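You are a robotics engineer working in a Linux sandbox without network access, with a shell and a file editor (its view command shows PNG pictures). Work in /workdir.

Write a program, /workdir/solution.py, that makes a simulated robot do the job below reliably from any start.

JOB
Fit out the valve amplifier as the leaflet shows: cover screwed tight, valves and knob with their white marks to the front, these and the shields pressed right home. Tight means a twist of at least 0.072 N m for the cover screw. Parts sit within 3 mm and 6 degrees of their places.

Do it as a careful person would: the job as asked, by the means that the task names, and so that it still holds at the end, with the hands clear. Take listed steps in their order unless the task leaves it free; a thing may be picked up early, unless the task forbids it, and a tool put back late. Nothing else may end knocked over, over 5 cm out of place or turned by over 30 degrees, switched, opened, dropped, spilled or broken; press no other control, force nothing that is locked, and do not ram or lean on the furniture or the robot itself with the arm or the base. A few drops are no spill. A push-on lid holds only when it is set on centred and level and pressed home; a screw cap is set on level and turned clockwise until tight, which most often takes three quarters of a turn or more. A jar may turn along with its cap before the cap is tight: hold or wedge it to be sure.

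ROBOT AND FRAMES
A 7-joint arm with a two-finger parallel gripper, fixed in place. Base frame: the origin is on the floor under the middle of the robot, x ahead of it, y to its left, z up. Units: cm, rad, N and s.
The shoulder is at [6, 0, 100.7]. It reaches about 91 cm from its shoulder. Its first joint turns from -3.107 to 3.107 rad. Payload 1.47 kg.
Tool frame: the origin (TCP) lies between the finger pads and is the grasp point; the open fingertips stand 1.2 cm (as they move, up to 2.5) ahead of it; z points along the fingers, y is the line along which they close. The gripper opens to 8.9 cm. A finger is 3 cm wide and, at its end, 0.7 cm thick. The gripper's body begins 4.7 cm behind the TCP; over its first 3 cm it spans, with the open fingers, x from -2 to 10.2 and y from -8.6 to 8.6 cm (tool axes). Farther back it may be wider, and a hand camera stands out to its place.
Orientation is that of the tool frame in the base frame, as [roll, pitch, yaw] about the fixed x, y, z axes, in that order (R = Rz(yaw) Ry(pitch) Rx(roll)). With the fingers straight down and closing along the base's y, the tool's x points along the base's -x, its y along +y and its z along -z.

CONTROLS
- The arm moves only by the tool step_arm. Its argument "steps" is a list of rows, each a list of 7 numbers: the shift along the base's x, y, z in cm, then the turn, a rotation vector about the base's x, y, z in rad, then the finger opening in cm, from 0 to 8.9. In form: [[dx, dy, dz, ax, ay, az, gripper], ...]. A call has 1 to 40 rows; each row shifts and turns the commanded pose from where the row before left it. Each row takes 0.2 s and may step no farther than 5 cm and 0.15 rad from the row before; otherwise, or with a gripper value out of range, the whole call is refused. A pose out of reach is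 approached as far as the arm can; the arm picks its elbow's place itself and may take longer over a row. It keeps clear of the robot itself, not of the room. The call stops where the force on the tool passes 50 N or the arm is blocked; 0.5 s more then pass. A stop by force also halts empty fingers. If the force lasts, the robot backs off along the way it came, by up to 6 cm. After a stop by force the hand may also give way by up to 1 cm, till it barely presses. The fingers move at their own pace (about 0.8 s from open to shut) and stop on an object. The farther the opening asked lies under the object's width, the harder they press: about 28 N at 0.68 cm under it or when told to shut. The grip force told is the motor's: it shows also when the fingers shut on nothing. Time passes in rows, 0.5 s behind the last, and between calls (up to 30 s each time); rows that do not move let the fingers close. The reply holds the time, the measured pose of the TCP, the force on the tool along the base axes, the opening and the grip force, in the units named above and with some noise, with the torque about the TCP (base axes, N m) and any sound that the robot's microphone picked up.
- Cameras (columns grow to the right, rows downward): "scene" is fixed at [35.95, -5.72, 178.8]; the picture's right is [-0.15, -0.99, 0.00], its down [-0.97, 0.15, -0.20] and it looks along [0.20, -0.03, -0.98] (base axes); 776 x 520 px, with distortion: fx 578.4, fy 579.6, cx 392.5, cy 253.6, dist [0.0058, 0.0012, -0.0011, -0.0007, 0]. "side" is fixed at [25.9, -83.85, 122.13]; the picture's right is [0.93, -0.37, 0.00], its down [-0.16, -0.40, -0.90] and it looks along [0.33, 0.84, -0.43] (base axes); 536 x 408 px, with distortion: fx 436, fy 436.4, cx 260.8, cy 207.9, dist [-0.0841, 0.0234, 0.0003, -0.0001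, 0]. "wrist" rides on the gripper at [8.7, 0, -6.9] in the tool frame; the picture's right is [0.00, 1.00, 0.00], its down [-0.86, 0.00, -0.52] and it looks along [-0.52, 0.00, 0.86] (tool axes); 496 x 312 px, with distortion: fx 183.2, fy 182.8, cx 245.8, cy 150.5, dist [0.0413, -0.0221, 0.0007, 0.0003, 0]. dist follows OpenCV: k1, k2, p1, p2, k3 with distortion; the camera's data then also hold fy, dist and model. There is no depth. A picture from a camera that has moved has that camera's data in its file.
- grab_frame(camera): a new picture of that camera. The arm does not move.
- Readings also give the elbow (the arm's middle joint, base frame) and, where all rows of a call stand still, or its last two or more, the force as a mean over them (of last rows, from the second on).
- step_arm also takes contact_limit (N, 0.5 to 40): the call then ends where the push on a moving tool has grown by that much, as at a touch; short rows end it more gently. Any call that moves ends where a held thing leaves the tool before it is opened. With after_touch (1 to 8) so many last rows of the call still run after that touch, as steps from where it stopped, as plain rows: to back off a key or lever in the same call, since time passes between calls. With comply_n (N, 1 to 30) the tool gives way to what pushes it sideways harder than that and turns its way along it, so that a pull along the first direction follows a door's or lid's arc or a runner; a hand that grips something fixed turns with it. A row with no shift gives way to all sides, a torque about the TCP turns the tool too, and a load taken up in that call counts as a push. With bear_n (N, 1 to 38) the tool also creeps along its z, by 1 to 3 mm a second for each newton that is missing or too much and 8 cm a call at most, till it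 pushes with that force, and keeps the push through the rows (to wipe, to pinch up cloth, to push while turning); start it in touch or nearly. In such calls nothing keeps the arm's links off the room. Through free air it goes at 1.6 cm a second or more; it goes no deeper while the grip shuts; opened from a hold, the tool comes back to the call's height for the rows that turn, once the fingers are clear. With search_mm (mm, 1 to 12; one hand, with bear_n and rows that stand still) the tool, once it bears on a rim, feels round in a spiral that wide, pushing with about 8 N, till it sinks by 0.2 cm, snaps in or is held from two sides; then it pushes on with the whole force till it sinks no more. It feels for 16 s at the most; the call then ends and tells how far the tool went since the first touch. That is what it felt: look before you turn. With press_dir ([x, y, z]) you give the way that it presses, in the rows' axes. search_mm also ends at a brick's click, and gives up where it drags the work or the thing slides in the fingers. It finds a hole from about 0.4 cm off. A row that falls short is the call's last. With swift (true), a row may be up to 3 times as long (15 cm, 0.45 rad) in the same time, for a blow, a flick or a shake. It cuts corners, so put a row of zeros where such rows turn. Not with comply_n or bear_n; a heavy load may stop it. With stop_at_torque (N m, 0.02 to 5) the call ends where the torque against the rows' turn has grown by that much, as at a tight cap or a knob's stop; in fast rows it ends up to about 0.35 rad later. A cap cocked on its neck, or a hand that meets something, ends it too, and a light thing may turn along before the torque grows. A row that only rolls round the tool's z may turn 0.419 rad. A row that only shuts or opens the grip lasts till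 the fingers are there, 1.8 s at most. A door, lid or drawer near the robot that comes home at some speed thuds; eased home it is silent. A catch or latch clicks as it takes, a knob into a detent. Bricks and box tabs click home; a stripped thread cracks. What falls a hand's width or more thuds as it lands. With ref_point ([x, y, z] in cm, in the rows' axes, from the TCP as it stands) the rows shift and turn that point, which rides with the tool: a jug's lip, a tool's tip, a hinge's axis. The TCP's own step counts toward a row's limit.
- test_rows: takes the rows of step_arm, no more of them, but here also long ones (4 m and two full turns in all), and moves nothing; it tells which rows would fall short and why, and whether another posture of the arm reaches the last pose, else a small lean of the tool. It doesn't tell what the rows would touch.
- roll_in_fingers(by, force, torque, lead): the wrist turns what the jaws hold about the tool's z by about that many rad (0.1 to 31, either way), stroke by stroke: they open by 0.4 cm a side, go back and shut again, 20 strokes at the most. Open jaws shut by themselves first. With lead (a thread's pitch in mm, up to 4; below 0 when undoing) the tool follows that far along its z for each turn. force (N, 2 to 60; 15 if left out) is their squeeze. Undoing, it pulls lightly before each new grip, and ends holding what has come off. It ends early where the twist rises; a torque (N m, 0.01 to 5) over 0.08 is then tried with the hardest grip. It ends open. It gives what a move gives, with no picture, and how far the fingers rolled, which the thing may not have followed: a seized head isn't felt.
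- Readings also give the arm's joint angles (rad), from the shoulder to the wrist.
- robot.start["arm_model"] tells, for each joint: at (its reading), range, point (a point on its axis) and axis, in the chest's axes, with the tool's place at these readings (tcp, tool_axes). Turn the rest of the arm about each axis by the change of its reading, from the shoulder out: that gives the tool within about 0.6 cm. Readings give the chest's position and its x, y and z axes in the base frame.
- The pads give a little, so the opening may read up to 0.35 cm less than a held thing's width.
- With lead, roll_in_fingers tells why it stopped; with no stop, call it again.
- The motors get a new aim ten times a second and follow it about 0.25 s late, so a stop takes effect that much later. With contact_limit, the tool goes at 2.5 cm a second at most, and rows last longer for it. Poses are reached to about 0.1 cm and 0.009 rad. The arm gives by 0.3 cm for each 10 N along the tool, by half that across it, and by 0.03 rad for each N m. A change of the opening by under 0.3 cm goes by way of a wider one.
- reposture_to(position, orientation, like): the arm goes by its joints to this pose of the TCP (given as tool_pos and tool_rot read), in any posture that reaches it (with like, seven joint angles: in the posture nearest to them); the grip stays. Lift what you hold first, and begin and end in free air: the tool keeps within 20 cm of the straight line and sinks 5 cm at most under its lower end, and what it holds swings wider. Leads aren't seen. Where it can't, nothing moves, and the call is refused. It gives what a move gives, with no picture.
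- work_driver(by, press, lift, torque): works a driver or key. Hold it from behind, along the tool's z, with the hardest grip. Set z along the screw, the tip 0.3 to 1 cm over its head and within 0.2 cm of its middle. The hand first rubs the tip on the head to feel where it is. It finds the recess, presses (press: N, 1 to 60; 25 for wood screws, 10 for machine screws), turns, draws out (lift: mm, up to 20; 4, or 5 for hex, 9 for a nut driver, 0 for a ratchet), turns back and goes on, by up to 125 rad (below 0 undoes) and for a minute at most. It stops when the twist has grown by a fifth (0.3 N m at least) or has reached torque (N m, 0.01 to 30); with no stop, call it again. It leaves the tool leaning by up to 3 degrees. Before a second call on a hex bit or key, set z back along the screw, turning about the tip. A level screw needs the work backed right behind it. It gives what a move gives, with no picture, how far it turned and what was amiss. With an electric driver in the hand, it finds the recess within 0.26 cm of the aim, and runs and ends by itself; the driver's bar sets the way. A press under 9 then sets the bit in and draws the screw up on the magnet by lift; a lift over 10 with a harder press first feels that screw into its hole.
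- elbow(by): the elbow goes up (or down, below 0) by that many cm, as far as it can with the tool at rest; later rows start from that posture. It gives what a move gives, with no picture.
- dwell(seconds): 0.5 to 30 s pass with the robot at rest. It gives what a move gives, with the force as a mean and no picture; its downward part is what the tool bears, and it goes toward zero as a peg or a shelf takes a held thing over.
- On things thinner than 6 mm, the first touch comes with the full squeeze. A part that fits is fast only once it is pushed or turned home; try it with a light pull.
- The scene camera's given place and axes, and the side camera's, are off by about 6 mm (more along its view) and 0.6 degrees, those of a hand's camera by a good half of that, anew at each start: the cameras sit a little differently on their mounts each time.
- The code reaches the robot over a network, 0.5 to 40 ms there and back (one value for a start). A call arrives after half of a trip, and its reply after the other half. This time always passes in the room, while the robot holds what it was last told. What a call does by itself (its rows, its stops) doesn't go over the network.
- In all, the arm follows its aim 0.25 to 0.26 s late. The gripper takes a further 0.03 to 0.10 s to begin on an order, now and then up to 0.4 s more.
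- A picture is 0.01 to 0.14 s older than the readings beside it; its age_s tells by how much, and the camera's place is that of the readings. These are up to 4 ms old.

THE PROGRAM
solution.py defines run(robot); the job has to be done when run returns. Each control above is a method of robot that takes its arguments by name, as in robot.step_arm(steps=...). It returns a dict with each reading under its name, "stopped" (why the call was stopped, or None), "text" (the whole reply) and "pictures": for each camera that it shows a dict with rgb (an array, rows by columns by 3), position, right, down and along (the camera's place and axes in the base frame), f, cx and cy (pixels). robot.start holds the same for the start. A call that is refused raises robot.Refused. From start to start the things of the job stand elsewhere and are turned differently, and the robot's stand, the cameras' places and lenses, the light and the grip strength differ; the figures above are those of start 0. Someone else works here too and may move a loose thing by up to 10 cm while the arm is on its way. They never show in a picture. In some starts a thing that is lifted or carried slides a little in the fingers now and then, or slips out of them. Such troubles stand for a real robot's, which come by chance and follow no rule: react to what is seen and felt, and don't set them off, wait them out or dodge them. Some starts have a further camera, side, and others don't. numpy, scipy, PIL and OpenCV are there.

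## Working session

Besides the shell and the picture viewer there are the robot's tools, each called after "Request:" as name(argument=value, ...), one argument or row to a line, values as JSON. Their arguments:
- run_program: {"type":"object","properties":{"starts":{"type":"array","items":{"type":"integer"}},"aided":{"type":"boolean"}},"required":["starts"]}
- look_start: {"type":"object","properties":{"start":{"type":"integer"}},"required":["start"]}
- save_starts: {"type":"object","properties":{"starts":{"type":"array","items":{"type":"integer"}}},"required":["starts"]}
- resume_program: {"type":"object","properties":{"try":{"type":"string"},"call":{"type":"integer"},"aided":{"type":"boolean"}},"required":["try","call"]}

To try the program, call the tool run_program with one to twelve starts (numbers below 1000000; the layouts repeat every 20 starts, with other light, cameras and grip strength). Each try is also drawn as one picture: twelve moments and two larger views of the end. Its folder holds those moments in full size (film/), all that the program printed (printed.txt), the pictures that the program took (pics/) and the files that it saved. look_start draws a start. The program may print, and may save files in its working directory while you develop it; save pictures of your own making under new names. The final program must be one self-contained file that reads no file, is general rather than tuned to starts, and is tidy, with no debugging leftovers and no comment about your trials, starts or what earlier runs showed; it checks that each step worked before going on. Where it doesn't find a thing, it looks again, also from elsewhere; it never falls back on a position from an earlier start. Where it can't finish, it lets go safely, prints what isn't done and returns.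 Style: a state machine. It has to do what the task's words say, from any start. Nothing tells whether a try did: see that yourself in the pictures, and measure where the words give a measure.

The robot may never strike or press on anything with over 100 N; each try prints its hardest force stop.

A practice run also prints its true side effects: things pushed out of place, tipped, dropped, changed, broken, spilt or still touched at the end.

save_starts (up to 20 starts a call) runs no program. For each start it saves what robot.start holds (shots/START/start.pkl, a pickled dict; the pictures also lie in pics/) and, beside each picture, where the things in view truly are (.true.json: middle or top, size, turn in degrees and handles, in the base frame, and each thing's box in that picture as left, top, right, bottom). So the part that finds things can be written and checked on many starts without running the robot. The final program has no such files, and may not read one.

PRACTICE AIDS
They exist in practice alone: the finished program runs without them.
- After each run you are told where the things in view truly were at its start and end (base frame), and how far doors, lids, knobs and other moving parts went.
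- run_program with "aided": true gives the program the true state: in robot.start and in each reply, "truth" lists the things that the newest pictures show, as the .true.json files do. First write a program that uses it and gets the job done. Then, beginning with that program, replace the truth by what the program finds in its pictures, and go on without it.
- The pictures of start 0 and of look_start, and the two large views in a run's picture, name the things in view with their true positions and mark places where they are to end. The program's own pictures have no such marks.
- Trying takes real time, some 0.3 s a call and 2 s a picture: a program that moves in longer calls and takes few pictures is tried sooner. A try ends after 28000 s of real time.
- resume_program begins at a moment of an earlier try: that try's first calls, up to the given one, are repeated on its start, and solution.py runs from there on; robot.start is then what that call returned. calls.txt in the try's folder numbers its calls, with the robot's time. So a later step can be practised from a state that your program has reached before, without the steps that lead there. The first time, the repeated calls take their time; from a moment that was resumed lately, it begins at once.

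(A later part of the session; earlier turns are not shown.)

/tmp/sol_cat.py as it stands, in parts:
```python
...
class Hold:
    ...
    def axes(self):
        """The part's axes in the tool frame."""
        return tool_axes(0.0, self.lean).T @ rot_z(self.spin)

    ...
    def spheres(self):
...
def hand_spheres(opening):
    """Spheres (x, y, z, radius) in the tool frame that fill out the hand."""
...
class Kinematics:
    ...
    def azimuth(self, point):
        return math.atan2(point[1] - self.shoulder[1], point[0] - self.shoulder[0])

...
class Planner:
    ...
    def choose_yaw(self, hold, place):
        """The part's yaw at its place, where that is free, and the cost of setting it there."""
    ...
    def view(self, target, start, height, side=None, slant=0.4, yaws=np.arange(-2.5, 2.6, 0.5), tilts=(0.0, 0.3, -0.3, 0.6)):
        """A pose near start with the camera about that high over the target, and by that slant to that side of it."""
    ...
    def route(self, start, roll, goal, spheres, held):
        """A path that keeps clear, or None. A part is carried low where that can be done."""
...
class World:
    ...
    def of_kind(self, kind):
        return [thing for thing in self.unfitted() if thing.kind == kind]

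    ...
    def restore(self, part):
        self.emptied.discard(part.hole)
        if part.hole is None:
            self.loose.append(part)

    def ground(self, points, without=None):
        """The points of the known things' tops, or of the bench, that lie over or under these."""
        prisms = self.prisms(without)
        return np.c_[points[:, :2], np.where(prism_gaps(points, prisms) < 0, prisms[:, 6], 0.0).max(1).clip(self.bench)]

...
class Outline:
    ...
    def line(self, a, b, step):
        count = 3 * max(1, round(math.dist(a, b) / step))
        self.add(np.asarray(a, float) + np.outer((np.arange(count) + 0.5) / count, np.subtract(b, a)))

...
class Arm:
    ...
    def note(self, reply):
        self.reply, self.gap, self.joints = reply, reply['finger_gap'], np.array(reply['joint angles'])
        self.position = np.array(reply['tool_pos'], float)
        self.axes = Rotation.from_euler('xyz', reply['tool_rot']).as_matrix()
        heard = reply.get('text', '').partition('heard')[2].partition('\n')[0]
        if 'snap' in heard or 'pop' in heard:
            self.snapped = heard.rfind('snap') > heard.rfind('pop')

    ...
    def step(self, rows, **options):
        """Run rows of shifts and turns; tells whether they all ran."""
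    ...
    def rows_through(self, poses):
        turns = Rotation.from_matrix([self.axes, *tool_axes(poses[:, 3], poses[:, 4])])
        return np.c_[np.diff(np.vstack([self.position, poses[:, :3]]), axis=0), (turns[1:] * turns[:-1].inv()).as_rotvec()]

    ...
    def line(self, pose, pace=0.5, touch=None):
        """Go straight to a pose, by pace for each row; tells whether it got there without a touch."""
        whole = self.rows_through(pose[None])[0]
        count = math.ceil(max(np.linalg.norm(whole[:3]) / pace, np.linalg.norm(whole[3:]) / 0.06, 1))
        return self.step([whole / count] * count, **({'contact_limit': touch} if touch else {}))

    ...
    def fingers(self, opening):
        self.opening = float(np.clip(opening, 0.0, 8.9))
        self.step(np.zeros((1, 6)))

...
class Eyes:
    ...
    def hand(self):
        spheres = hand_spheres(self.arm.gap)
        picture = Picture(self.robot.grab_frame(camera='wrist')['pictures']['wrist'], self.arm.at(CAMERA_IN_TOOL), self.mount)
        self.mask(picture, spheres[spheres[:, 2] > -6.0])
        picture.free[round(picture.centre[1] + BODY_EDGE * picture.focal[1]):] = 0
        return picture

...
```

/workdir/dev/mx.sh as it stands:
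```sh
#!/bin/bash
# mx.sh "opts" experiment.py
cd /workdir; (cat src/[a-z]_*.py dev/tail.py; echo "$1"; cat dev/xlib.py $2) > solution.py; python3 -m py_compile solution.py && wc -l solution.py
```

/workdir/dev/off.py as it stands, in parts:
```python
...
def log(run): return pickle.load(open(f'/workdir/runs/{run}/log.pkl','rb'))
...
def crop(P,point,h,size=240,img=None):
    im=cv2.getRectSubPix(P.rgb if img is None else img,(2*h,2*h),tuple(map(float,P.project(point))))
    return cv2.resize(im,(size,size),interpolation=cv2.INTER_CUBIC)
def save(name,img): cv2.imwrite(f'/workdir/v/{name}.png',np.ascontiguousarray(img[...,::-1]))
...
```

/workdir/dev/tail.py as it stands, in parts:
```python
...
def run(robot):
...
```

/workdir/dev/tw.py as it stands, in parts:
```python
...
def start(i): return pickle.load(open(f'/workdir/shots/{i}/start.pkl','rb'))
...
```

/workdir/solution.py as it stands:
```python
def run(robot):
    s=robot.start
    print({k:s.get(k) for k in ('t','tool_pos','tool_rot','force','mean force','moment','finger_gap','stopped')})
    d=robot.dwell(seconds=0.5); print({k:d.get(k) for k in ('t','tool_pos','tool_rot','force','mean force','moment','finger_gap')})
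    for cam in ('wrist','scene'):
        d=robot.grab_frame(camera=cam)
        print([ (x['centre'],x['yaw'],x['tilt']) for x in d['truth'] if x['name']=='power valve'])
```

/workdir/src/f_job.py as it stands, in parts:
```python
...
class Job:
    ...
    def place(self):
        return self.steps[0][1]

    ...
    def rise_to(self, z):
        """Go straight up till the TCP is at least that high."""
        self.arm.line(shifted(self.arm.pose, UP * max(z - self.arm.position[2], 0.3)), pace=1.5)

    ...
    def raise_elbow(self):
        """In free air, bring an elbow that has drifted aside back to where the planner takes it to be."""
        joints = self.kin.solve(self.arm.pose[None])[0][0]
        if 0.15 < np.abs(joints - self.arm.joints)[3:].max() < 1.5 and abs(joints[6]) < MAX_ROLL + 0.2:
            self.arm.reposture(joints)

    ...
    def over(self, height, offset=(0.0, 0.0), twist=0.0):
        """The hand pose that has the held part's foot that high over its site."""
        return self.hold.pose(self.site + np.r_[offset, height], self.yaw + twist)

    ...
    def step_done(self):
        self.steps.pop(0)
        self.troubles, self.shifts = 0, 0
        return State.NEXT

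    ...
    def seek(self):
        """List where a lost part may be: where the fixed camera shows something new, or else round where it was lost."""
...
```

```bash
cd /workdir; cat dev/xlib.py dev/x13.py; sed -n 1,40p dev/t21.py; cat dev/rs.py
```

```text
def truths(robot, *names, cam='wrist'):
    T = robot.grab_frame(camera=cam)['truth']
    return [x for x in T if NAMES.get(x['name']) in names]
def show(T):
    return [(x['name'][-6:], x['centre'], x['yaw'], x['tilt']) for x in T]
def say(arm, tag=''):
    d = arm.reply
    extra = [l for l in d['text'].split('\n') if l.split(':')[0] not in ('t', 'tool_pos', 'tool_rot', 'force', 'mean force', 'moment', 'finger_gap', 'gripper_force', 'joint angles', 'elbow', 'chest position', 'chest axes', "joints allow a turn about the tool's z of")]
    print(tag, f"t={d['t']} p={d['tool_pos']} F={d.get('mean force', d['force'])} gap={d['finger_gap']}", [e[:60] for e in extra])
# drop each part once on purpose (often tilted) and let the job recover
def experiment(spy, job):
    arm = job.arm; rng = np.random.default_rng(int(abs(spy.start['pictures']['scene']['position'][0] * 1000)))
    done, carry, give_up = set(), job.carry, job.give_up
    def dropping():
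        kind = job.place.kind
        if job.place not in done and kind in DROP:
            done.add(job.place); spy.state = 'drop'
            job.yaw, _ = job.planner.choose_yaw(job.hold, job.place)
            sp = np.r_[hand_spheres(arm.gap), job.hold.spheres()]
            path = job.planner.route(arm.pose, arm.joints[6], job.over(job.place.clear + 2.0), sp, kind)
            k = min(int(rng.integers(2, 10 if kind == 'cover' else 20)), len(path) - 2)
            rows = arm.rows_through(path); shut = arm.opening
            if rng.random() < TILTED.get(kind, 0):
                arm.step(rows[:k]); job.rise_to(arm.position[2] + 2.5)
                axis = arm.axes[:, 0] * rng.choice([-1, 1]) if rng.random() < 0.6 else arm.axes[:, 1] * np.sign(arm.axes[:, 1] @ np.cross(arm.axes[:, 2], arm.axes[:, 0]))
                arm.step([np.r_[0, 0, 0.3, axis * 0.1]] * int(rng.integers(5, 9)))
                arm.fingers(8.9); at = arm.position
                job.rise_to(job.world.bench + 22); p = arm.pose; p[4] = 0; arm.line(p, pace=2)
            else:
                steps = [[*map(float, r), float(shut if i < k else KINDS[kind].width + 0.8)] for i, r in enumerate(rows[:k + 5])]
                arm.note(spy.step_arm(steps=steps)); at = path[k + 1, :3]
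                arm.opening = KINDS[kind].width + 0.8; job.rise_to(job.world.bench + 20)
            arm.fingers(shut); job.check_grip(at)
        return carry()
    def skip():
        print('SKIPPED', job.place.name)
        if job.holding: return give_up()
        job.lost = None; job.astray = False; job.rise_to(job.world.bench + 22); return job.step_done()
    job.carry, job.give_up = dropping, skip
    job.run()
# t21.py RUN.. : inspections of the logs, hunted again
exec(open('dev/off.py').read())
import time
def centre(t): return t.foot+UP*KINDS[t.kind].height/2
def draw(P,t,im,c,h,size,col):
    own=np.array(Outline(t.kind,(P.place-t.foot)@rot_z(t.yaw)).strokes)[:,1]
    for p in P.project(t.foot+own@rot_z(t.yaw).T): cv2.circle(im,tuple(np.round((p-P.project(c)+h)*size/2/h).astype(int)),1,col,-1)
def inspections(runs,kinds):
    for run in runs:
        groups={}
        for e in log(run)['log']:
            if e['state']=='inspect': groups.setdefault(e['spot'][0],[]).append(e)
        for n,es in groups.items():
            kind=next(p.kind for p in PLACES if p.name==es[0]['step'][1])
            if kind not in kinds or len(es)<2: continue
            R=[restore(e) for e in es]; _,spot,reach=es[0]['spot']
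            T=[x for e in es for x in e['truth'] if NAMES.get(x['name'])==kind]
            x=min(T,key=lambda x:math.dist(x['centre'],spot),default=None)
            yield run,n,kind,R[0][0],[r[3] for r in R],spot,reach,x
if __name__=='__main__':
    rows=[]; runs=[os.path.basename(r) for a in sys.argv[2:] for r in sorted(glob.glob(f'runs/{a}*'))]
    for run,n,kind,w,Ps,spot,reach,x in inspections(runs,sys.argv[1].split(',')):
        H=Hunt(Ps,w); f=H.find(kind,spot,reach,[t for t in w.seats(kind) if math.dist(t.foot[:2],spot[:2])<reach+2])
        alts={}
        for k in WAYS[kind]:
            feet=w.ground(f.foot+square(1.0,9)); g=H.best(k,feet,np.arange(0,math.pi,H.yaw_step(k,0.3)))
            alts[k]=[round(H.polish(replace(g,yaw=g.yaw+fl),0.3).score,1) for fl in (0,math.pi)]
        print(run,n,f.kind,round(f.score,1),x and ((centre(f)-x['centre']).round(1),x['tilt']),list(alts.values()))
        h={'cover':55,'shield':45,'knob':22,'screw':14}[kind]; ims=[]
        for P in Ps:
            im=crop(P,centre(f),h,190); im=np.clip(im*(100/max(np.median(im),40)),0,255).astype(np.uint8); draw(P,f,im,centre(f),h,190,(255,0,0)); ims.append(im)
        cv2.putText(ims[0],f'{run[-3:]}.{n} {f.kind}',(2,12),0,0.4,(255,255,0)); rows.append(np.hstack(ims+[0*ims[0]]*(4-len(ims))))
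    rows=rows[:12]+[0*rows[0]]*(len(rows[:12])%2)
    save('insp',np.vstack([np.hstack(rows[i:i+2]) for i in range(0,len(rows),2)]))
# rs.py RUN CALL "opts" [experiment.py] : dev build that resumes with the job's state as it was at that picture
import sys, pickle, base64, glob, zlib
run, call, opts = sys.argv[1], int(sys.argv[2]), sys.argv[3]
D = pickle.load(open(f'/workdir/runs/{run}/log.pkl', 'rb'))
e = max((e for e in D['log'] if e['n'] <= call), key=lambda e: e['n'])
e = {k: v for k, v in e.items() if k not in ('pic', 'truth', 'reply')}
e['first'] = next(x['pic'] for x in D['log'] if x['cam'] == 'scene')
st = dict(D['start']); st.pop('truth', None); st['pictures'] = {c: {k: v for k, v in p.items() if k != 'rgb'} for c, p in st['pictures'].items()}
print(e['n'], e['state'], e['step'])
src = ''.join(open(p).read() for p in sorted(glob.glob('/workdir/src/[a-z]_*.py'))) + open('/workdir/dev/tail.py').read()
src += f"RESUME = {base64.b64encode(zlib.compress(pickle.dumps((st, e))))!r}\n{opts}\n"
if len(sys.argv) > 4: src += open('/workdir/dev/xlib.py').read() + open(sys.argv[4]).read()
compile(src, 'solution.py', 'exec'); open('/workdir/solution.py', 'w').write(src)
```

View /workdir/v/near.png

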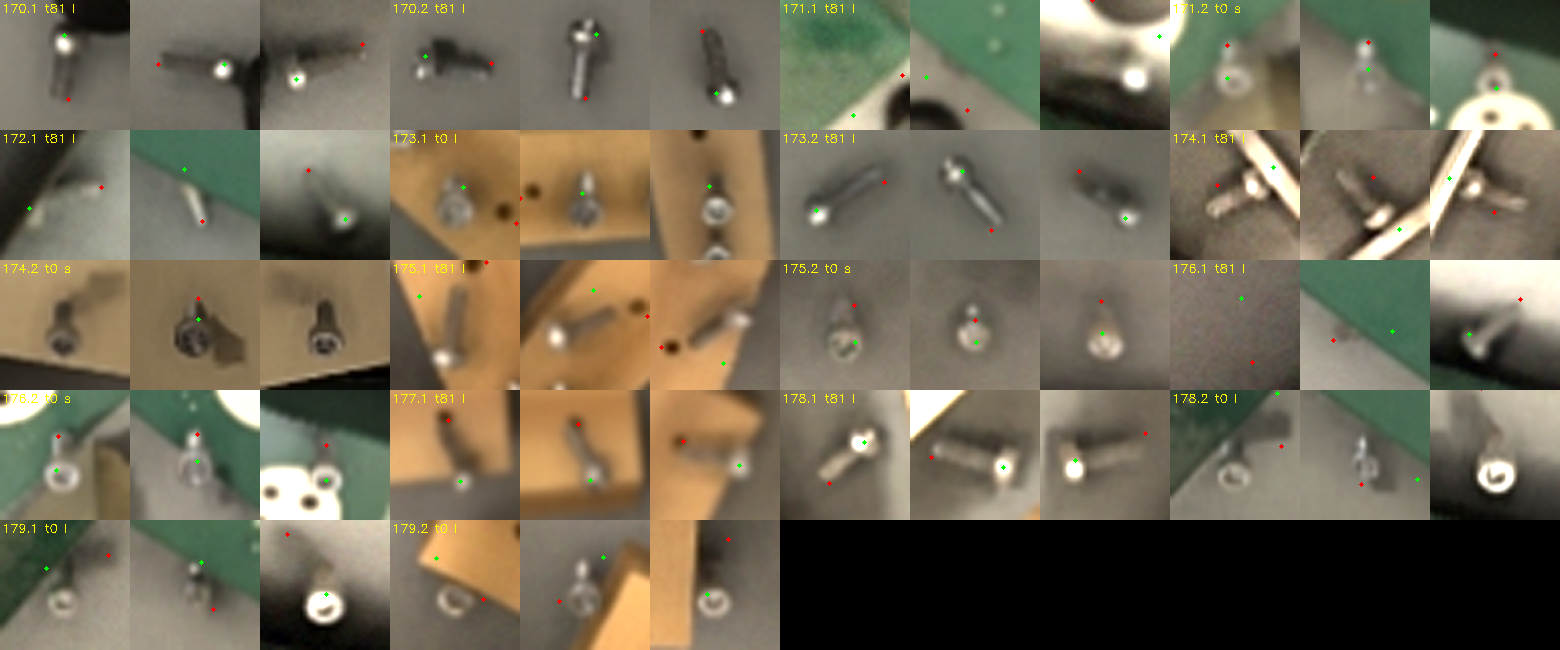

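```bash
cd /workdir; cat > dev/x17.py <<'E'
# drop screws; close views at the novelty spots and at the true spot
def experiment(spy, job):
    arm = job.arm; rng = np.random.default_rng(int(abs(spy.start['pictures']['scene']['position'][0] * 1000)))
    carry = job.carry
    def dropping():
        kind = job.place.kind
        if kind != 'screw': return carry()
        spy.state = 'drop'
        job.yaw, _ = job.planner.choose_yaw(job.hold, job.place)
        sp = np.r_[hand_spheres(arm.gap), job.hold.spheres()]
        path = job.planner.route(arm.pose, arm.joints[6], job.over(job.place.clear + 2.0), sp, kind)
        k = min(int(rng.integers(4, 22)), len(path) - 2)
        rows = arm.rows_through(path); shut = arm.opening
        if rng.random() < 0.55:
            arm.step(rows[:k]); job.rise_to(arm.position[2] + 1.0)
            arm.step([np.r_[0, 0, 0.2, arm.axes[:, 1] * 0.08 * rng.choice([-1, 1])]] * int(rng.integers(1, 4)))
            arm.fingers(2.0); at = arm.position
            job.rise_to(job.world.bench + 22); p = arm.pose; p[4] = 0; arm.line(p, pace=2)
        else:
            steps = [[*map(float, r), float(shut if i < k else KINDS[kind].width + 0.8)] for i, r in enumerate(rows[:k + 5])]
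            arm.note(spy.step_arm(steps=steps)); at = path[k + 1, :3]
            arm.opening = KINDS[kind].width + 0.8; job.rise_to(job.world.bench + 20)
        job.holding = False; job.lost = at
        job.seek()
        spots = [s for s, r in job.spots if r < 2]
        T = [np.array(x['centre']) for x in spy.truth if x['name'] == 'cover screw' and not any(math.dist(x['centre'][:2], t.foot[:2]) < 0.3 for t in job.world.of_kind('screw')) and not any(math.dist(x['centre'], o) < 0.3 for o in OLD)]
        OLD.extend(T)
        print('case', [np.round(t, 1).tolist() for t in T], [round(min([math.dist(s[:2], t[:2]) for t in T] + [99]), 2) for s in spots])
        for t in T:
            if min([math.dist(s[:2], t[:2]) for s in spots] + [99]) > 1.2: spots.append(job.world.ground(np.array([t + rng.normal(0, 0.25, 3)]))[0])
        arm.opening = 8.9
        for spot in spots:
            spy.state = 'inspect'; spy.spot = (spy.n, spot, 1.35)
            job.raise_elbow()
            sides = job.kin.azimuth(spot) + np.array([2.3, 0.8, -0.8, -2.3]) * math.copysign(1.0, -arm.joints[6])
            for side in sides:
                try:
                    job.go(job.planner.view(spot, arm.pose, 10.0, side, 0.7, tilts=(0.0, 0.3, -0.3, -0.55))); job.eyes.hand()
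                except Trouble as e: print('no view', e)
        job.lost = None; job.rise_to(job.world.bench + 22)
        return job.step_done()
    job.carry = dropping
    job.run()
OLD = []
E
dev/mx.sh "ONLY=('cover','screw'); PEEK=False" dev/x17.py
```

```text
2534 solution.py
```

Request:
run_program(
  starts=[160,161,162,163,164,165,166,167,168,169,170,171],
  aided=true,
)

```text
start 160: the program ran to its end; ended at 214 s after 125 calls; force stops 0; side effects: none; picture: runs/056_start160/film.png
truly, at the start (base frame, cm): amplifier chassis middle [53.8, -8.0, 78.5], turned -90.0 degrees; transformer cover middle [52.6, -36.4, 75.6], turned -88.0 degrees; cover screw middle [62.6, -36.9, 75.6], turned 164.0 degrees; cover screw middle [61.6, -40.3, 75.6], turned 164.0 degrees; volume knob middle [52.9, -27.6, 73.9], turned -50.0 degrees; rectifier valve middle [65.8, 16.9, 79.5], turned -141.0 degrees; driver valve middle [53.3, 23.3, 78.6], turned 159.0 degrees; driver valve middle [57.8, 16.3, 78.6], turned -126.0 degrees; power valve middle [61.3, 23.8, 80.4], turned 144.0 degrees; power valve middle [69.3, 24.3, 80.4], turned -161.0 degrees; valve shield middle [44.2, -31.2, 77.1], turned 180.0 degrees; valve shield middle [45.7, -41.5, 77.1], turned 179.0 degrees; cross screwdriver middle [74.1, -4.0, 74.5], turned -79.0 degrees; electric cross screwdriver middle [72.3, -36.3, 88.9], turned -113.0 degrees; way bar (green end pushed in: it drives in; red: o middle [71.9, -36.1, 83.8], slid to 0.5 (shut -0.5, open 0.5); valve rack middle [61.5, 20.2, 74.3], turned -86.0 degrees
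truly, at the end (base frame, cm): amplifier chassis middle [53.8, -8.0, 78.5], turned -90.0 degrees; transformer cover middle [60.3, -8.0, 81.4], turned -90.0 degrees; cover screw middle [55.3, -38.6, 73.3], turned 139.0 degrees; cover screw middle [56.0, -13.8, 79.1], turned -127.0 degrees; volume knob middle [52.9, -27.6, 73.9], turned -50.0 degrees; rectifier valve middle [65.8, 16.9, 79.5], turned -141.0 degrees; driver valve middle [53.3, 23.3, 78.6], turned 159.0 degrees; driver valve middle [57.8, 16.3, 78.6], turned -126.0 degrees; power valve middle [61.3, 23.8, 80.4], turned 144.0 degrees; power valve middle [69.3, 24.3, 80.4], turned -161.0 degrees; valve shield middle [44.2, -31.2, 77.1], turned 180.0 degrees; valve shield middle [45.7, -41.5, 77.1], turned 179.0 degrees
truly, parts that move: way bar (green end pushed in: it drives in; red: o slides from -5 (shut) to 5 (open) mm: 5 at the start, 5 to 5 on the way, 5 at the end; electric cross screwdriver shaft turns from 0 (shut) to 360 (open) degrees: -0 at the start, -0 to -0 on the way, -0 at the end
case [[56.0, -13.8, 79.1]] [0.63, 28.41]
case [[55.3, -38.6, 73.3]] [0.89, 5.95]
The amplifier is fitted out.

start 161: the program ran to its end; ended at 225 s after 122 calls; force stops 0; side effects: none; picture: runs/056_start161/film.png
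truly, at the start (base frame, cm): amplifier chassis middle [43.8, 2.0, 78.5], turned -90.0 degrees; transformer cover middle [45.4, -25.3, 75.6], turned -81.0 degrees; cover screw middle [55.7, -26.3, 75.6], turned -175.0 degrees; cover screw middle [56.1, -29.9, 75.6], turned -175.0 degrees; volume knob middle [55.1, -17.1, 73.9], turned -27.0 degrees; rectifier valve middle [50.3, 23.1, 79.5], turned -147.0 degrees; driver valve middle [38.5, 30.7, 78.6], turned 153.0 degrees; driver valve middle [42.3, 23.4, 78.6], turned -132.0 degrees; power valve middle [46.5, 30.5, 80.4], turned 138.0 degrees; power valve middle [54.5, 30.2, 80.4], turned -167.0 degrees; valve shield middle [35.5, -17.4, 77.1], turned 31.0 degrees; valve shield middle [37.1, -24.9, 77.1], turned 152.0 degrees; cross screwdriver middle [61.3, 9.7, 74.5], turned -86.0 degrees; valve rack middle [46.4, 26.9, 74.3], turned -92.0 degrees; amplifier leaflet middle [77.9, 5.5, 86.3], turned -90.0 degrees; electric cross screwdriver middle [64.0, -27.0, 88.9], turned -91.0 degrees
truly, at the end (base frame, cm): amplifier chassis middle [43.8, 2.0, 78.5], turned -90.0 degrees; transformer cover middle [50.4, 2.1, 81.4], turned -90.0 degrees; cover screw middle [47.3, -24.8, 73.3], turned 108.0 degrees; volume knob middle [55.1, -17.1, 73.9], turned -27.0 degrees; rectifier valve middle [50.3, 23.1, 79.5], turned -147.0 degrees; driver valve middle [38.5, 30.7, 78.6], turned 153.0 degrees; driver valve middle [42.3, 23.4, 78.6], turned -132.0 degrees; power valve middle [46.5, 30.5, 80.4], turned 138.0 degrees; power valve middle [54.5, 30.2, 80.4], turned -167.0 degrees; valve shield middle [35.5, -17.4, 77.1], turned 31.0 degrees; valve shield middle [37.1, -24.9, 77.1], turned 152.0 degrees; electric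 cross screwdriver middle [64.0, -27.0, 88.9], turned -91.0 degrees; cover screw block middle [55.8, -28.1, 74.2], turned -85.0 degrees; way bar (green end pushed in: it drives in; red: o middle [63.5, -27.0, 83.8], slid to 0.5 (shut -0.5, open 0.5)
truly, parts that move: way bar (green end pushed in: it drives in; red: o slides from -5 (shut) to 5 (open) mm: 5 at the start, 5 to 5 on the way, 5 at the end; electric cross screwdriver shaft turns from 0 (shut) to 360 (open) degrees: -0 at the start, -0 to -0 on the way, -0 at the end
case [[54.4, -1.7, 73.3]] [6.24, 6.01]
case [[47.3, -24.8, 73.3]] [9.78]
The amplifier is fitted out.

start 162: the program ran to its end; ended at 231 s after 124 calls; force stops 0; side effects: none; picture: runs/056_start162/film.png
truly, at the start (base frame, cm): amplifier chassis middle [63.8, 7.0, 78.5], turned -90.0 degrees; transformer cover middle [65.7, -20.1, 75.6], turned -88.0 degrees; cover screw middle [74.9, -19.0, 75.6], turned -180.0 degrees; cover screw middle [74.9, -22.6, 75.6], turned -180.0 degrees; volume knob middle [82.0, -7.8, 73.9], turned -10.0 degrees; rectifier valve middle [67.1, 27.9, 79.5], turned -137.0 degrees; driver valve middle [54.2, 33.4, 78.6], turned 163.0 degrees; driver valve middle [59.1, 26.9, 78.6], turned -122.0 degrees; power valve middle [62.1, 34.5, 80.4], turned 148.0 degrees; power valve middle [70.0, 35.6, 80.4], turned -157.0 degrees; valve shield middle [56.0, -14.8, 77.1], turned 48.0 degrees; valve shield middle [54.3, -25.4, 77.1], turned -154.0 degrees; cover screw block middle [74.9, -20.8, 74.2], turned -90.0 degrees; electric cross screwdriver middle [83.5, -17.8, 88.9], turned -86.0 degrees; way bar (green end pushed in: it drives in; red: o middle [83.0, -17.8,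 83.8], slid to 0.5 (shut -0.5, open 0.5)
truly, at the end (base frame, cm): amplifier chassis middle [63.8, 7.0, 78.5], turned -90.0 degrees; transformer cover middle [70.5, 7.0, 81.4], turned 90.0 degrees; cover screw middle [72.7, 5.1, 84.3], turned -166.0 degrees; cover screw middle [73.8, -29.0, 73.3], turned -154.0 degrees; volume knob middle [82.0, -7.8, 73.9], turned -10.0 degrees; rectifier valve middle [67.1, 27.9, 79.5], turned -137.0 degrees; driver valve middle [54.2, 33.4, 78.6], turned 163.0 degrees; driver valve middle [59.1, 26.9, 78.6], turned -122.0 degrees; power valve middle [62.1, 34.5, 80.4], turned 148.0 degrees; power valve middle [70.0, 35.6, 80.4], turned -157.0 degrees; valve shield middle [56.0, -14.8, 77.1], turned 48.0 degrees; valve shield middle [54.3, -25.4, 77.1], turned -154.0 degrees
truly, parts that move: way bar (green end pushed in: it drives in; red: o slides from -5 (shut) to 5 (open) mm: 5 at the start, 5 to 5 on the way, 5 at the end; electric cross screwdriver shaft turns from 0 (shut) to 360 (open) degrees: -0 at the start, -0 to -0 on the way, -0 at the end
case [[73.8, -29.0, 73.3]] [0.76, 1.27]
case [[72.7, 5.1, 84.3]] [33.42, 4.55]
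The amplifier is fitted out.

start 163: the program ran to its end; ended at 226 s after 128 calls; force stops 0; side effects: none; picture: runs/056_start163/film.png
truly, at the start (base frame, cm): amplifier chassis middle [53.8, -3.0, 78.5], turned -90.0 degrees; transformer cover middle [53.9, -26.8, 75.6], turned -83.0 degrees; cover screw middle [62.2, -30.3, 75.6], turned -143.0 degrees; cover screw middle [64.4, -33.2, 75.6], turned -143.0 degrees; volume knob middle [65.4, -23.4, 73.9], turned -55.0 degrees; rectifier valve middle [69.3, 20.9, 79.5], turned -128.0 degrees; driver valve middle [55.7, 24.4, 78.6], turned 172.0 degrees; driver valve middle [61.6, 18.6, 78.6], turned -113.0 degrees; power valve middle [63.4, 26.7, 80.4], turned 157.0 degrees; power valve middle [71.0, 29.0, 80.4], turned -148.0 degrees; valve shield middle [43.3, -25.2, 77.1], turned -178.0 degrees; valve shield middle [47.5, -37.1, 77.1], turned -165.0 degrees; electric cross screwdriver middle [62.7, 43.5, 88.9], turned -90.0 degrees; woofer screw middle [52.3, 38.1, 75.6], turned 180.0 degrees; valve rack middle [64.4, 23.2, 74.3], turned -73.0 degrees; way bar (green end pushed in: it drives in; red: o middle [62.2, 43.5, 83.8], slid to 0.5 (shut -0.5, open 0.5)
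truly, at the end (base frame, cm): amplifier chassis middle [53.8, -3.0, 78.5], turned -90.0 degrees; transformer cover middle [60.4, -3.0, 81.4], turned -90.0 degrees; cover screw middle [54.1, -22.4, 73.3], turned -121.0 degrees; cover screw middle [55.9, -27.2, 73.3], turned -160.0 degrees; volume knob middle [65.4, -23.4, 73.9], turned -55.0 degrees; rectifier valve middle [69.3, 20.9, 79.5], turned -128.0 degrees; driver valve middle [55.7, 24.4, 78.6], turned 172.0 degrees; driver valve middle [61.6, 18.6, 78.6], turned -113.0 degrees; power valve middle [63.4, 26.7, 80.4], turned 157.0 degrees; power valve middle [71.0, 29.0, 80.4], turned -148.0 degrees; valve shield middle [43.3, -25.2, 77.1], turned -178.0 degrees; valve shield middle [47.5, -37.1, 77.1], turned -165.0 degrees
truly, parts that move: way bar (green end pushed in: it drives in; red: o slides from -5 (shut) to 5 (open) mm: 5 at the start, 5 to 5 on the way, 5 at the end; electric cross screwdriver shaft turns from 0 (shut) to 360 (open) degrees: -0 at the start, -0 to -0 on the way, -0 at the end
case [[55.9, -27.2, 73.3]] [8.55, 41.93]
case [[54.1, -22.4, 73.3]] [0.26, 10.84]
The amplifier is fitted out.

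start 164: the program ran to its end; ended at 201 s after 112 calls; force stops 0; side effects: none; picture: runs/056_start164/film.png
truly, at the start (base frame, cm): amplifier chassis middle [58.8, -8.0, 78.5], turned -90.0 degrees; transformer cover middle [59.8, -32.1, 75.6], turned -100.0 degrees; cover screw middle [70.2, -38.6, 75.6], turned -171.0 degrees; cover screw middle [70.8, -42.2, 75.6], turned -171.0 degrees; volume knob middle [69.3, -26.8, 73.9], turned -95.0 degrees; rectifier valve middle [63.7, 14.4, 79.5], turned -145.0 degrees; driver valve middle [51.6, 21.5, 78.6], turned 155.0 degrees; driver valve middle [55.7, 14.4, 78.6], turned -130.0 degrees; power valve middle [59.6, 21.6, 80.4], turned 140.0 degrees; power valve middle [67.6, 21.7, 80.4], turned -165.0 degrees; valve shield middle [52.0, -30.1, 77.1], turned -5.0 degrees; valve shield middle [50.8, -42.1, 77.1], turned 171.0 degrees; valve rack middle [59.6, 18.0, 74.3], turned -90.0 degrees
truly, at the end (base frame, cm): amplifier chassis middle [58.8, -8.0, 78.5], turned -90.0 degrees; transformer cover middle [65.4, -8.1, 81.4], turned -90.0 degrees; cover screw middle [67.7, -35.1, 73.3], turned 93.0 degrees; cover screw middle [62.4, -31.2, 73.3], turned 171.0 degrees; volume knob middle [69.3, -26.8, 73.9], turned -95.0 degrees; rectifier valve middle [63.7, 14.4, 79.5], turned -145.0 degrees; driver valve middle [51.6, 21.5, 78.6], turned 155.0 degrees; driver valve middle [55.7, 14.4, 78.6], turned -130.0 degrees; power valve middle [59.6, 21.6, 80.4], turned 140.0 degrees; power valve middle [67.6, 21.7, 80.4], turned -165.0 degrees; valve shield middle [52.0, -30.1, 77.1], turned -5.0 degrees; valve shield middle [50.8, -42.1, 77.1], turned 171.0 degrees
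truly, parts that move: way bar (green end pushed in: it drives in; red: o slides from -5 (shut) to 5 (open) mm: 5 at the start, 5 to 5 on the way, 5 at the end; electric cross screwdriver shaft turns from 0 (shut) to 360 (open) degrees: -0 at the start, -0 to -0 on the way, -0 at the end
case [[67.7, -35.1, 73.3]] [0.7, 3.8]
case [[62.4, -31.2, 73.3]] [5.93, 1.01]
The amplifier is fitted out.

start 165: the program ran to its end; ended at 232 s after 122 calls; force stops 0; side effects: none; picture: runs/056_start165/film.png
truly, at the start (base frame, cm): amplifier chassis middle [53.8, -3.0, 78.5], turned -90.0 degrees; transformer cover middle [53.1, -28.1, 75.6], turned -96.0 degrees; volume knob middle [73.3, -17.8, 73.9], turned 21.0 degrees; rectifier valve middle [63.1, 19.8, 79.5], turned -144.0 degrees; driver valve middle [51.0, 26.8, 78.6], turned 156.0 degrees; driver valve middle [55.1, 19.7, 78.6], turned -129.0 degrees; power valve middle [59.0, 26.9, 80.4], turned 141.0 degrees; power valve middle [67.0, 27.1, 80.4], turned -164.0 degrees; valve shield middle [44.0, -24.0, 77.1], turned 176.0 degrees; valve shield middle [45.4, -31.5, 77.1], turned -159.0 degrees; electric cross screwdriver middle [72.7, -26.6, 88.9], turned -87.0 degrees; way bar (green end pushed in: it drives in; red: o middle [72.2, -26.6, 83.8], slid to 0.5 (shut -0.5, open 0.5); cover screw block middle [64.4, -31.6, 74.2], turned -99.0 degrees; electric cross screwdriver shaft middle [72.8, -26.6, 78.5], turned to -0.0 degrees (shut 0.0, open 360.0); blue screwdriver block middle [72.8, -26.6, 76.5], turned -87.0 degrees; cross screwdriver middle [67.4, 4.7, 74.5], turned -91.0 degrees
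truly, at the end (base frame, cm): amplifier chassis middle [53.8, -3.0, 78.5], turned -90.0 degrees; transformer cover middle [60.5, -3.0, 81.4], turned -90.0 degrees; cover screw middle [70.6, -4.6, 73.3], turned 12.0 degrees; cover screw middle [58.6, -27.3, 74.0], turned -167.0 degrees; volume knob middle [73.3, -17.8, 73.9], turned 21.0 degrees; rectifier valve middle [63.1, 19.8, 79.5], turned -144.0 degrees; driver valve middle [51.0, 26.8, 78.6], turned 156.0 degrees; driver valve middle [55.1, 19.7, 78.6], turned -129.0 degrees; power valve middle [59.0, 26.9, 80.4], turned 141.0 degrees; power valve middle [67.0, 27.1, 80.4], turned -164.0 degrees; valve shield middle [44.0, -24.0, 77.1], turned 176.0 degrees; valve shield middle [45.4, -31.5, 77.1], turned -159.0 degrees
truly, parts that move: way bar (green end pushed in: it drives in; red: o slides from -5 (shut) to 5 (open) mm: 5 at the start, 5 to 5 on the way, 5 at the end; electric cross screwdriver shaft turns from 0 (shut) to 360 (open) degrees: -0 at the start, -0 to -0 on the way, -0 at the end
case [[70.6, -4.6, 73.3]] [0.49, 38.15]
case [[58.6, -27.3, 74.0]] [0.19, 25.19]
The amplifier is fitted out.

start 166: the program ran to its end; ended at 204 s after 107 calls; force stops 0; side effects: none; picture: runs/056_start166/film.png
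truly, at the start (base frame, cm): amplifier chassis middle [43.8, -13.0, 78.5], turned -90.0 degrees; transformer cover middle [45.8, -41.2, 75.6], turned -89.0 degrees; volume knob middle [48.2, -31.8, 73.9], turned -14.0 degrees; rectifier valve middle [55.8, 9.2, 79.5], turned -146.0 degrees; driver valve middle [44.0, 16.7, 78.6], turned 154.0 degrees; driver valve middle [47.8, 9.4, 78.6], turned -131.0 degrees; power valve middle [51.9, 16.5, 80.4], turned 139.0 degrees; power valve middle [59.9, 16.2, 80.4], turned -166.0 degrees; valve shield middle [37.6, -32.9, 77.1], turned -167.0 degrees; valve shield middle [35.2, -44.7, 77.1], turned 155.0 degrees; electric cross screwdriver middle [62.0, -31.7, 88.9], turned -77.0 degrees; way bar (green end pushed in: it drives in; red: o middle [61.5, -31.8, 83.8], slid to 0.5 (shut -0.5, open 0.5); cross screwdriver middle [63.4, -6.2, 74.5], turned -113.0 degrees; electric cross screwdriver shaft middle [62.0, -31.6, 78.5], turned to -0.0 degrees (shut 0.0, open 360.0); blue screwdriver block middle [62.1, -31.6, 76.5], turned -77.0 degrees; valve rack middle [51.9, 12.9, 74.3], turned -91.0 degrees
truly, at the end (base frame, cm): amplifier chassis middle [43.8, -13.0, 78.5], turned -90.0 degrees; transformer cover middle [50.4, -13.0, 81.4], turned -90.0 degrees; cover screw middle [49.6, -36.8, 73.3], turned -95.0 degrees; cover screw middle [43.9, -35.0, 73.3], turned 98.0 degrees; volume knob middle [48.2, -31.8, 73.9], turned -14.0 degrees; rectifier valve middle [55.8, 9.2, 79.5], turned -146.0 degrees; driver valve middle [44.0, 16.7, 78.6], turned 154.0 degrees; driver valve middle [47.8, 9.4, 78.6], turned -131.0 degrees; power valve middle [51.9, 16.5, 80.4], turned 139.0 degrees; power valve middle [59.9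, 16.2, 80.4], turned -166.0 degrees; valve shield middle [37.6, -32.9, 77.1], turned -167.0 degrees; valve shield middle [35.2, -44.7, 77.1], turned 155.0 degrees
truly, parts that move: way bar (green end pushed in: it drives in; red: o slides from -5 (shut) to 5 (open) mm: 5 at the start, 5 to 5 on the way, 5 at the end; electric cross screwdriver shaft turns from 0 (shut) to 360 (open) degrees: -0 at the start, -0 to -0 on the way, -0 at the end
case [[49.7, -36.8, 73.3]] [0.43, 13.19]
case [[43.9, -35.0, 73.3]] [0.7, 10.82]
The amplifier is fitted out.

start 167: the program ran to its end; ended at 207 s after 119 calls; force stops 0; side effects: none; picture: runs/056_start167/film.png
truly, at the start (base frame, cm): amplifier chassis middle [65.7, -2.4, 78.5], turned -80.0 degrees; transformer cover middle [65.5, -32.1, 75.6], turned -107.0 degrees; volume knob middle [66.2, -22.7, 73.9], turned -55.0 degrees; rectifier valve middle [69.4, 18.7, 79.5], turned -147.0 degrees; driver valve middle [57.6, 26.2, 78.6], turned 153.0 degrees; driver valve middle [61.4, 18.9, 78.6], turned -132.0 degrees; power valve middle [65.6, 26.0, 80.4], turned 138.0 degrees; power valve middle [73.6, 25.7, 80.4], turned -167.0 degrees; valve shield middle [56.5, -26.0, 77.1], turned 180.0 degrees; valve shield middle [55.9, -33.5, 77.1], turned 152.0 degrees
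truly, at the end (base frame, cm): amplifier chassis middle [65.7, -2.4, 78.5], turned -80.0 degrees; transformer cover middle [72.3, -1.2, 81.4], turned -79.0 degrees; cover screw middle [70.0, -10.9, 79.8], turned -110.0 degrees; volume knob middle [66.2, -22.7, 73.9], turned -55.0 degrees; rectifier valve middle [69.4, 18.7, 79.5], turned -147.0 degrees; driver valve middle [57.6, 26.2, 78.6], turned 153.0 degrees; driver valve middle [61.4, 18.9, 78.6], turned -132.0 degrees; power valve middle [65.6, 26.0, 80.4], turned 138.0 degrees; power valve middle [73.6, 25.7, 80.4], turned -167.0 degrees; valve shield middle [53.5, -18.2, 77.1], turned -177.0 degrees; valve shield middle [55.9, -33.5, 77.1], turned 152.0 degrees
truly, parts that move: way bar (green end pushed in: it drives in; red: o slides from -5 (shut) to 5 (open) mm: 5 at the start, 5 to 5 on the way, 5 at the end; electric cross screwdriver shaft turns from 0 (shut) to 360 (open) degrees: -0 at the start, -0 to -0 on the way, -0 at the end
case [[70.0, -10.9, 79.8]] [0.29, 12.46]
case [[65.1, -20.8, 74.0]] [10.91, 0.22]
The amplifier is fitted out.

start 168: the program ran to its end; ended at 205 s after 117 calls; force stops 0; side effects: none; picture: runs/056_start168/film.png
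truly, at the start (base frame, cm): amplifier chassis middle [63.8, -3.0, 78.5], turned -90.0 degrees; transformer cover middle [64.4, -29.2, 75.6], turned -95.0 degrees; cover screw middle [71.5, -34.3, 75.6], turned 175.0 degrees; cover screw middle [71.1, -37.9, 75.6], turned 175.0 degrees; volume knob middle [73.9, -22.5, 73.9], turned -22.0 degrees; rectifier valve middle [68.1, 18.7, 79.5], turned -147.0 degrees; driver valve middle [56.3, 26.2, 78.6], turned 153.0 degrees; driver valve middle [60.1, 18.9, 78.6], turned -132.0 degrees; power valve middle [64.3, 26.0, 80.4], turned 138.0 degrees; power valve middle [72.3, 25.7, 80.4], turned -167.0 degrees; valve shield middle [56.3, -23.1, 77.1], turned 174.0 degrees; valve shield middle [55.5, -33.8, 77.1], turned 164.0 degrees; valve rack middle [64.2, 22.4, 74.3], turned -92.0 degrees; cross screwdriver middle [55.0, 41.0, 74.5], turned -90.0 degrees; woofer screw middle [62.3, 38.1, 75.6], turned 180.0 degrees; woofer screw middle [62.3, 41.7, 75.6], turned 180.0 degrees
truly, at the end (base frame, cm): amplifier chassis middle [63.8, -3.0, 78.5], turned -90.0 degrees; transformer cover middle [70.4, -3.2, 81.4], turned -90.0 degrees; cover screw middle [65.8, -24.9, 73.3], turned 115.0 degrees; cover screw middle [63.4, -20.6, 73.3], turned -108.0 degrees; volume knob middle [73.9, -22.5, 73.9], turned -22.0 degrees; rectifier valve middle [68.1, 18.7, 79.5], turned -147.0 degrees; driver valve middle [56.3, 26.2, 78.6], turned 153.0 degrees; driver valve middle [60.1, 18.9, 78.6], turned -132.0 degrees; power valve middle [64.3, 26.0, 80.4], turned 138.0 degrees; power valve middle [72.3, 25.7, 80.4], turned -167.0 degrees; valve shield middle [56.3, -23.1, 77.1], turned 174.0 degrees; valve shield middle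 [55.5, -33.8, 77.1], turned 164.0 degrees
truly, parts that move: way bar (green end pushed in: it drives in; red: o slides from -5 (shut) to 5 (open) mm: 5 at the start, 5 to 5 on the way, 5 at the end; electric cross screwdriver shaft turns from 0 (shut) to 360 (open) degrees: -0 at the start, -0 to -0 on the way, -0 at the end
case [[65.8, -24.9, 73.3]] [10.3, 0.89]
case [[63.4, -20.6, 73.3]] [0.85, 4.21]
The amplifier is fitted out.

start 169: the program ran to its end; ended at 233 s after 127 calls; force stops 0; side effects: none; picture: runs/056_start169/film.png
truly, at the start (base frame, cm): amplifier chassis middle [60.1, -6.9, 78.5], turned -87.0 degrees; transformer cover middle [59.4, -35.6, 75.6], turned -85.0 degrees; volume knob middle [69.4, -29.6, 73.9], turned -43.0 degrees; rectifier valve middle [69.7, 13.4, 79.5], turned -142.0 degrees; driver valve middle [57.3, 19.9, 78.6], turned 158.0 degrees; driver valve middle [61.8, 13.0, 78.6], turned -127.0 degrees; power valve middle [65.3, 20.4, 80.4], turned 143.0 degrees; power valve middle [73.3, 20.8, 80.4], turned -162.0 degrees; valve shield middle [50.9, -28.0, 77.1], turned 164.0 degrees; valve shield middle [51.2, -39.1, 77.1], turned 122.0 degrees
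truly, at the end (base frame, cm): amplifier chassis middle [60.1, -6.9, 78.5], turned -87.0 degrees; transformer cover middle [66.7, -6.6, 81.4], turned 93.0 degrees; volume knob middle [69.4, -29.6, 73.9], turned -43.0 degrees; rectifier valve middle [69.7, 13.4, 79.5], turned -142.0 degrees; driver valve middle [57.3, 19.9, 78.6], turned 158.0 degrees; driver valve middle [61.8, 13.0, 78.6], turned -127.0 degrees; power valve middle [65.3, 20.4, 80.4], turned 143.0 degrees; power valve middle [73.3, 20.8, 80.4], turned -162.0 degrees; valve shield middle [50.9, -28.0, 77.1], turned 164.0 degrees; valve shield middle [51.2, -39.1, 77.1], turned 122.0 degrees; foil bag middle [-1.4, -48.9, 75.3], turned -153.0 degrees
truly, parts that move: way bar (green end pushed in: it drives in; red: o slides from -5 (shut) to 5 (open) mm: 5 at the start, 5 to 5 on the way, 5 at the end; electric cross screwdriver shaft turns from 0 (shut) to 360 (open) degrees: -0 at the start, -0 to -0 on the way, -0 at the end
grasp: the cover is not in the fingers
case [[67.2, -32.9, 74.0], [70.0, -39.8, 75.6]] [0.47]
case [[55.5, -24.3, 73.3]] [0.64, 14.68]
The amplifier is fitted out.

start 170: the program ran to its end; ended at 205 s after 114 calls; force stops 0; side effects: none; picture: runs/056_start170/film.png
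truly, at the start (base frame, cm): amplifier chassis middle [63.8, -8.0, 78.5], turned -90.0 degrees; transformer cover middle [64.4, -31.6, 75.6], turned 88.0 degrees; volume knob middle [71.4, -32.1, 73.9], turned -8.0 degrees; rectifier valve middle [73.9, 13.9, 79.5], turned -166.0 degrees; driver valve middle [65.3, 25.0, 78.6], turned 134.0 degrees; driver valve middle [66.4, 16.8, 78.6], turned -151.0 degrees; power valve middle [72.7, 22.1, 80.4], turned 119.0 degrees; power valve middle [80.2, 19.2, 80.4], turned 174.0 degrees; valve shield middle [54.9, -30.7, 77.1], turned 170.0 degrees; valve shield middle [55.6, -38.3, 77.1], turned -141.0 degrees
truly, at the end (base frame, cm): amplifier chassis middle [63.8, -8.0, 78.5], turned -90.0 degrees; transformer cover middle [70.4, -8.0, 81.4], turned 90.0 degrees; cover screw middle [63.5, -27.3, 73.3], turned 167.0 degrees; volume knob middle [71.4, -32.1, 73.9], turned -8.0 degrees; rectifier valve middle [73.9, 13.9, 79.5], turned -166.0 degrees; driver valve middle [65.3, 25.0, 78.6], turned 134.0 degrees; driver valve middle [66.4, 16.8, 78.6], turned -151.0 degrees; power valve middle [72.7, 22.1, 80.4], turned 119.0 degrees; power valve middle [80.2, 19.2, 80.4], turned 174.0 degrees; valve shield middle [54.9, -30.7, 77.1], turned 170.0 degrees; valve shield middle [55.6, -38.3, 77.1], turned -141.0 degrees; foil bag middle [3.6, -48.9, 75.3], turned -153.0 degrees
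truly, parts that move: way bar (green end pushed in: it drives in; red: o slides from -5 (shut) to 5 (open) mm: 5 at the start, 5 to 5 on the way, 5 at the end; electric cross screwdriver shaft turns from 0 (shut) to 360 (open) degrees: -0 at the start, -0 to -0 on the way, -0 at the end
case [[63.5, -27.3, 73.3]] [7.92, 0.51]
case [[63.3, -24.4, 74.0]] [0.52, 3.33]
The amplifier is fitted out.

start 171: the program ran to its end; ended at 187 s after 102 calls; force stops 0; side effects: none; picture: runs/056_start171/film.png
truly, at the start (base frame, cm): amplifier chassis middle [60.4, 1.2, 78.5], turned 90.0 degrees; transformer cover middle [58.5, -21.6, 75.6], turned -95.0 degrees; volume knob middle [67.0, -18.3, 73.9], turned 5.0 degrees; rectifier valve middle [75.2, 22.9, 79.5], turned -137.0 degrees; driver valve middle [62.3, 28.3, 78.6], turned 163.0 degrees; driver valve middle [67.3, 21.7, 78.6], turned -122.0 degrees; power valve middle [70.2, 29.5, 80.4], turned 148.0 degrees; power valve middle [78.1, 30.6, 80.4], turned -157.0 degrees; valve shield middle [49.0, -19.3, 77.1], turned 163.0 degrees; valve shield middle [48.8, -28.3, 77.1], turned 168.0 degrees; woofer screw middle [57.3, 43.1, 75.6], turned 180.0 degrees; valve rack middle [70.7, 25.9, 74.3], turned -82.0 degrees; electric cross screwdriver middle [67.7, 48.5, 88.9], turned -90.0 degrees; cross screwdriver middle [50.0, 46.0, 74.5], turned -90.0 degrees; woofer screw middle [57.3, 46.7, 75.6], turned 180.0 degrees; way bar (green end pushed in: it drives in; red: o middle [67.2, 48.5, 83.8], slid to 0.5 (shut -0.5, open 0.5)
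truly, at the end (base frame, cm): amplifier chassis middle [60.4, 1.2, 78.5], turned 90.0 degrees; transformer cover middle [53.8, 1.2, 81.4], turned 90.0 degrees; cover screw middle [61.0, -10.3, 79.1], turned -113.0 degrees; cover screw middle [62.7, -16.0, 74.0], turned 178.0 degrees; volume knob middle [67.0, -18.3, 73.9], turned 5.0 degrees; rectifier valve middle [75.2, 22.9, 79.5], turned -137.0 degrees; driver valve middle [62.3, 28.3, 78.6], turned 163.0 degrees; driver valve middle [67.3, 21.7, 78.6], turned -122.0 degrees; power valve middle [70.2, 29.5, 80.4], turned 148.0 degrees; power valve middle [78.1, 30.6, 80.4], turned -157.0 degrees; valve shield middle [49.0, -19.3, 77.1], turned 163.0 degrees; valve shield middle [48.8, -28.3, 77.1], turned 168.0 degrees
truly, parts that move: way bar (green end pushed in: it drives in; red: o slides from -5 (shut) to 5 (open) mm: 5 at the start, 5 to 5 on the way, 5 at the end; electric cross screwdriver shaft turns from 0 (shut) to 360 (open) degrees: -0 at the start, -0 to -0 on the way, -0 at the end
case [[62.7, -16.0, 74.0]] [0.29]
case [[61.0, -10.3, 79.1]] [6.04]
The amplifier is fitted out.
```

```bash
cd /workdir; cat > dev/t36.py <<'E'
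exec(open('dev/t21.py').read().split("if __name__")[0])
C=[]
for run in sorted(os.path.basename(r) for r in glob.glob('runs/056_*')):
    groups={}
    for e in log(run)['log']:
        if e['state']=='inspect': groups.setdefault(e['spot'][0],[]).append(e)
    for n,es in groups.items():
        T={tuple(x['centre']):x for e in es for x in e['truth'] if x['name']=='cover screw'}
        spot=es[0]['spot'][1]; x=min(T.values(),key=lambda x:math.dist(x['centre'][:2],spot[:2]),default=None)
        if x and math.dist(x['centre'][:2],spot[:2])>1.6: x=None
        C.append(dict(name=f'{run[-3:]}.{n}',es=es,spot=spot,x=x))
pickle.dump(C,open('/tmp/screws.pkl','wb'))
print(len(C),sum(c['x'] is not None for c in C)); print([c['x'] for c in C if c['x']][0])
rows=[]
for c in C:
    if not c['x']: continue
    Ps=[restore(e)[3] for e in c['es']]; ims=[]
    for P in Ps:
        d=math.dist(P.place,c['x']['centre']); im=crop(P,np.array(c['x']['centre']),24,120); im=np.clip(im*(110/max(np.median(im),40)),0,255).astype(np.uint8); cv2.putText(im,f'{d:.0f}',(2,115),0,0.4,(0,255,255)); ims.append(im)
    cv2.putText(ims[0],f"{c['name']} t{c['x']['tilt']}",(2,12),0,0.4,(255,255,0)); rows.append(np.hstack(ims+[0*ims[0]]*(4-len(ims))))
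rows+=[0*rows[0]]*(-len(rows)%3)
save('a',np.vstack([np.hstack(rows[i:i+3]) for i in range(0,len(rows),3)]))
E
python3 dev/t36.py
```

```text
50 34
{'name': 'cover screw', 'centre': [56.0, -13.8, 79.1], 'size': [0.9, 0.9, 2.0], 'yaw': -127.0, 'tilt': 81, 'foot_top_z': [78.4, 79.8]}
```

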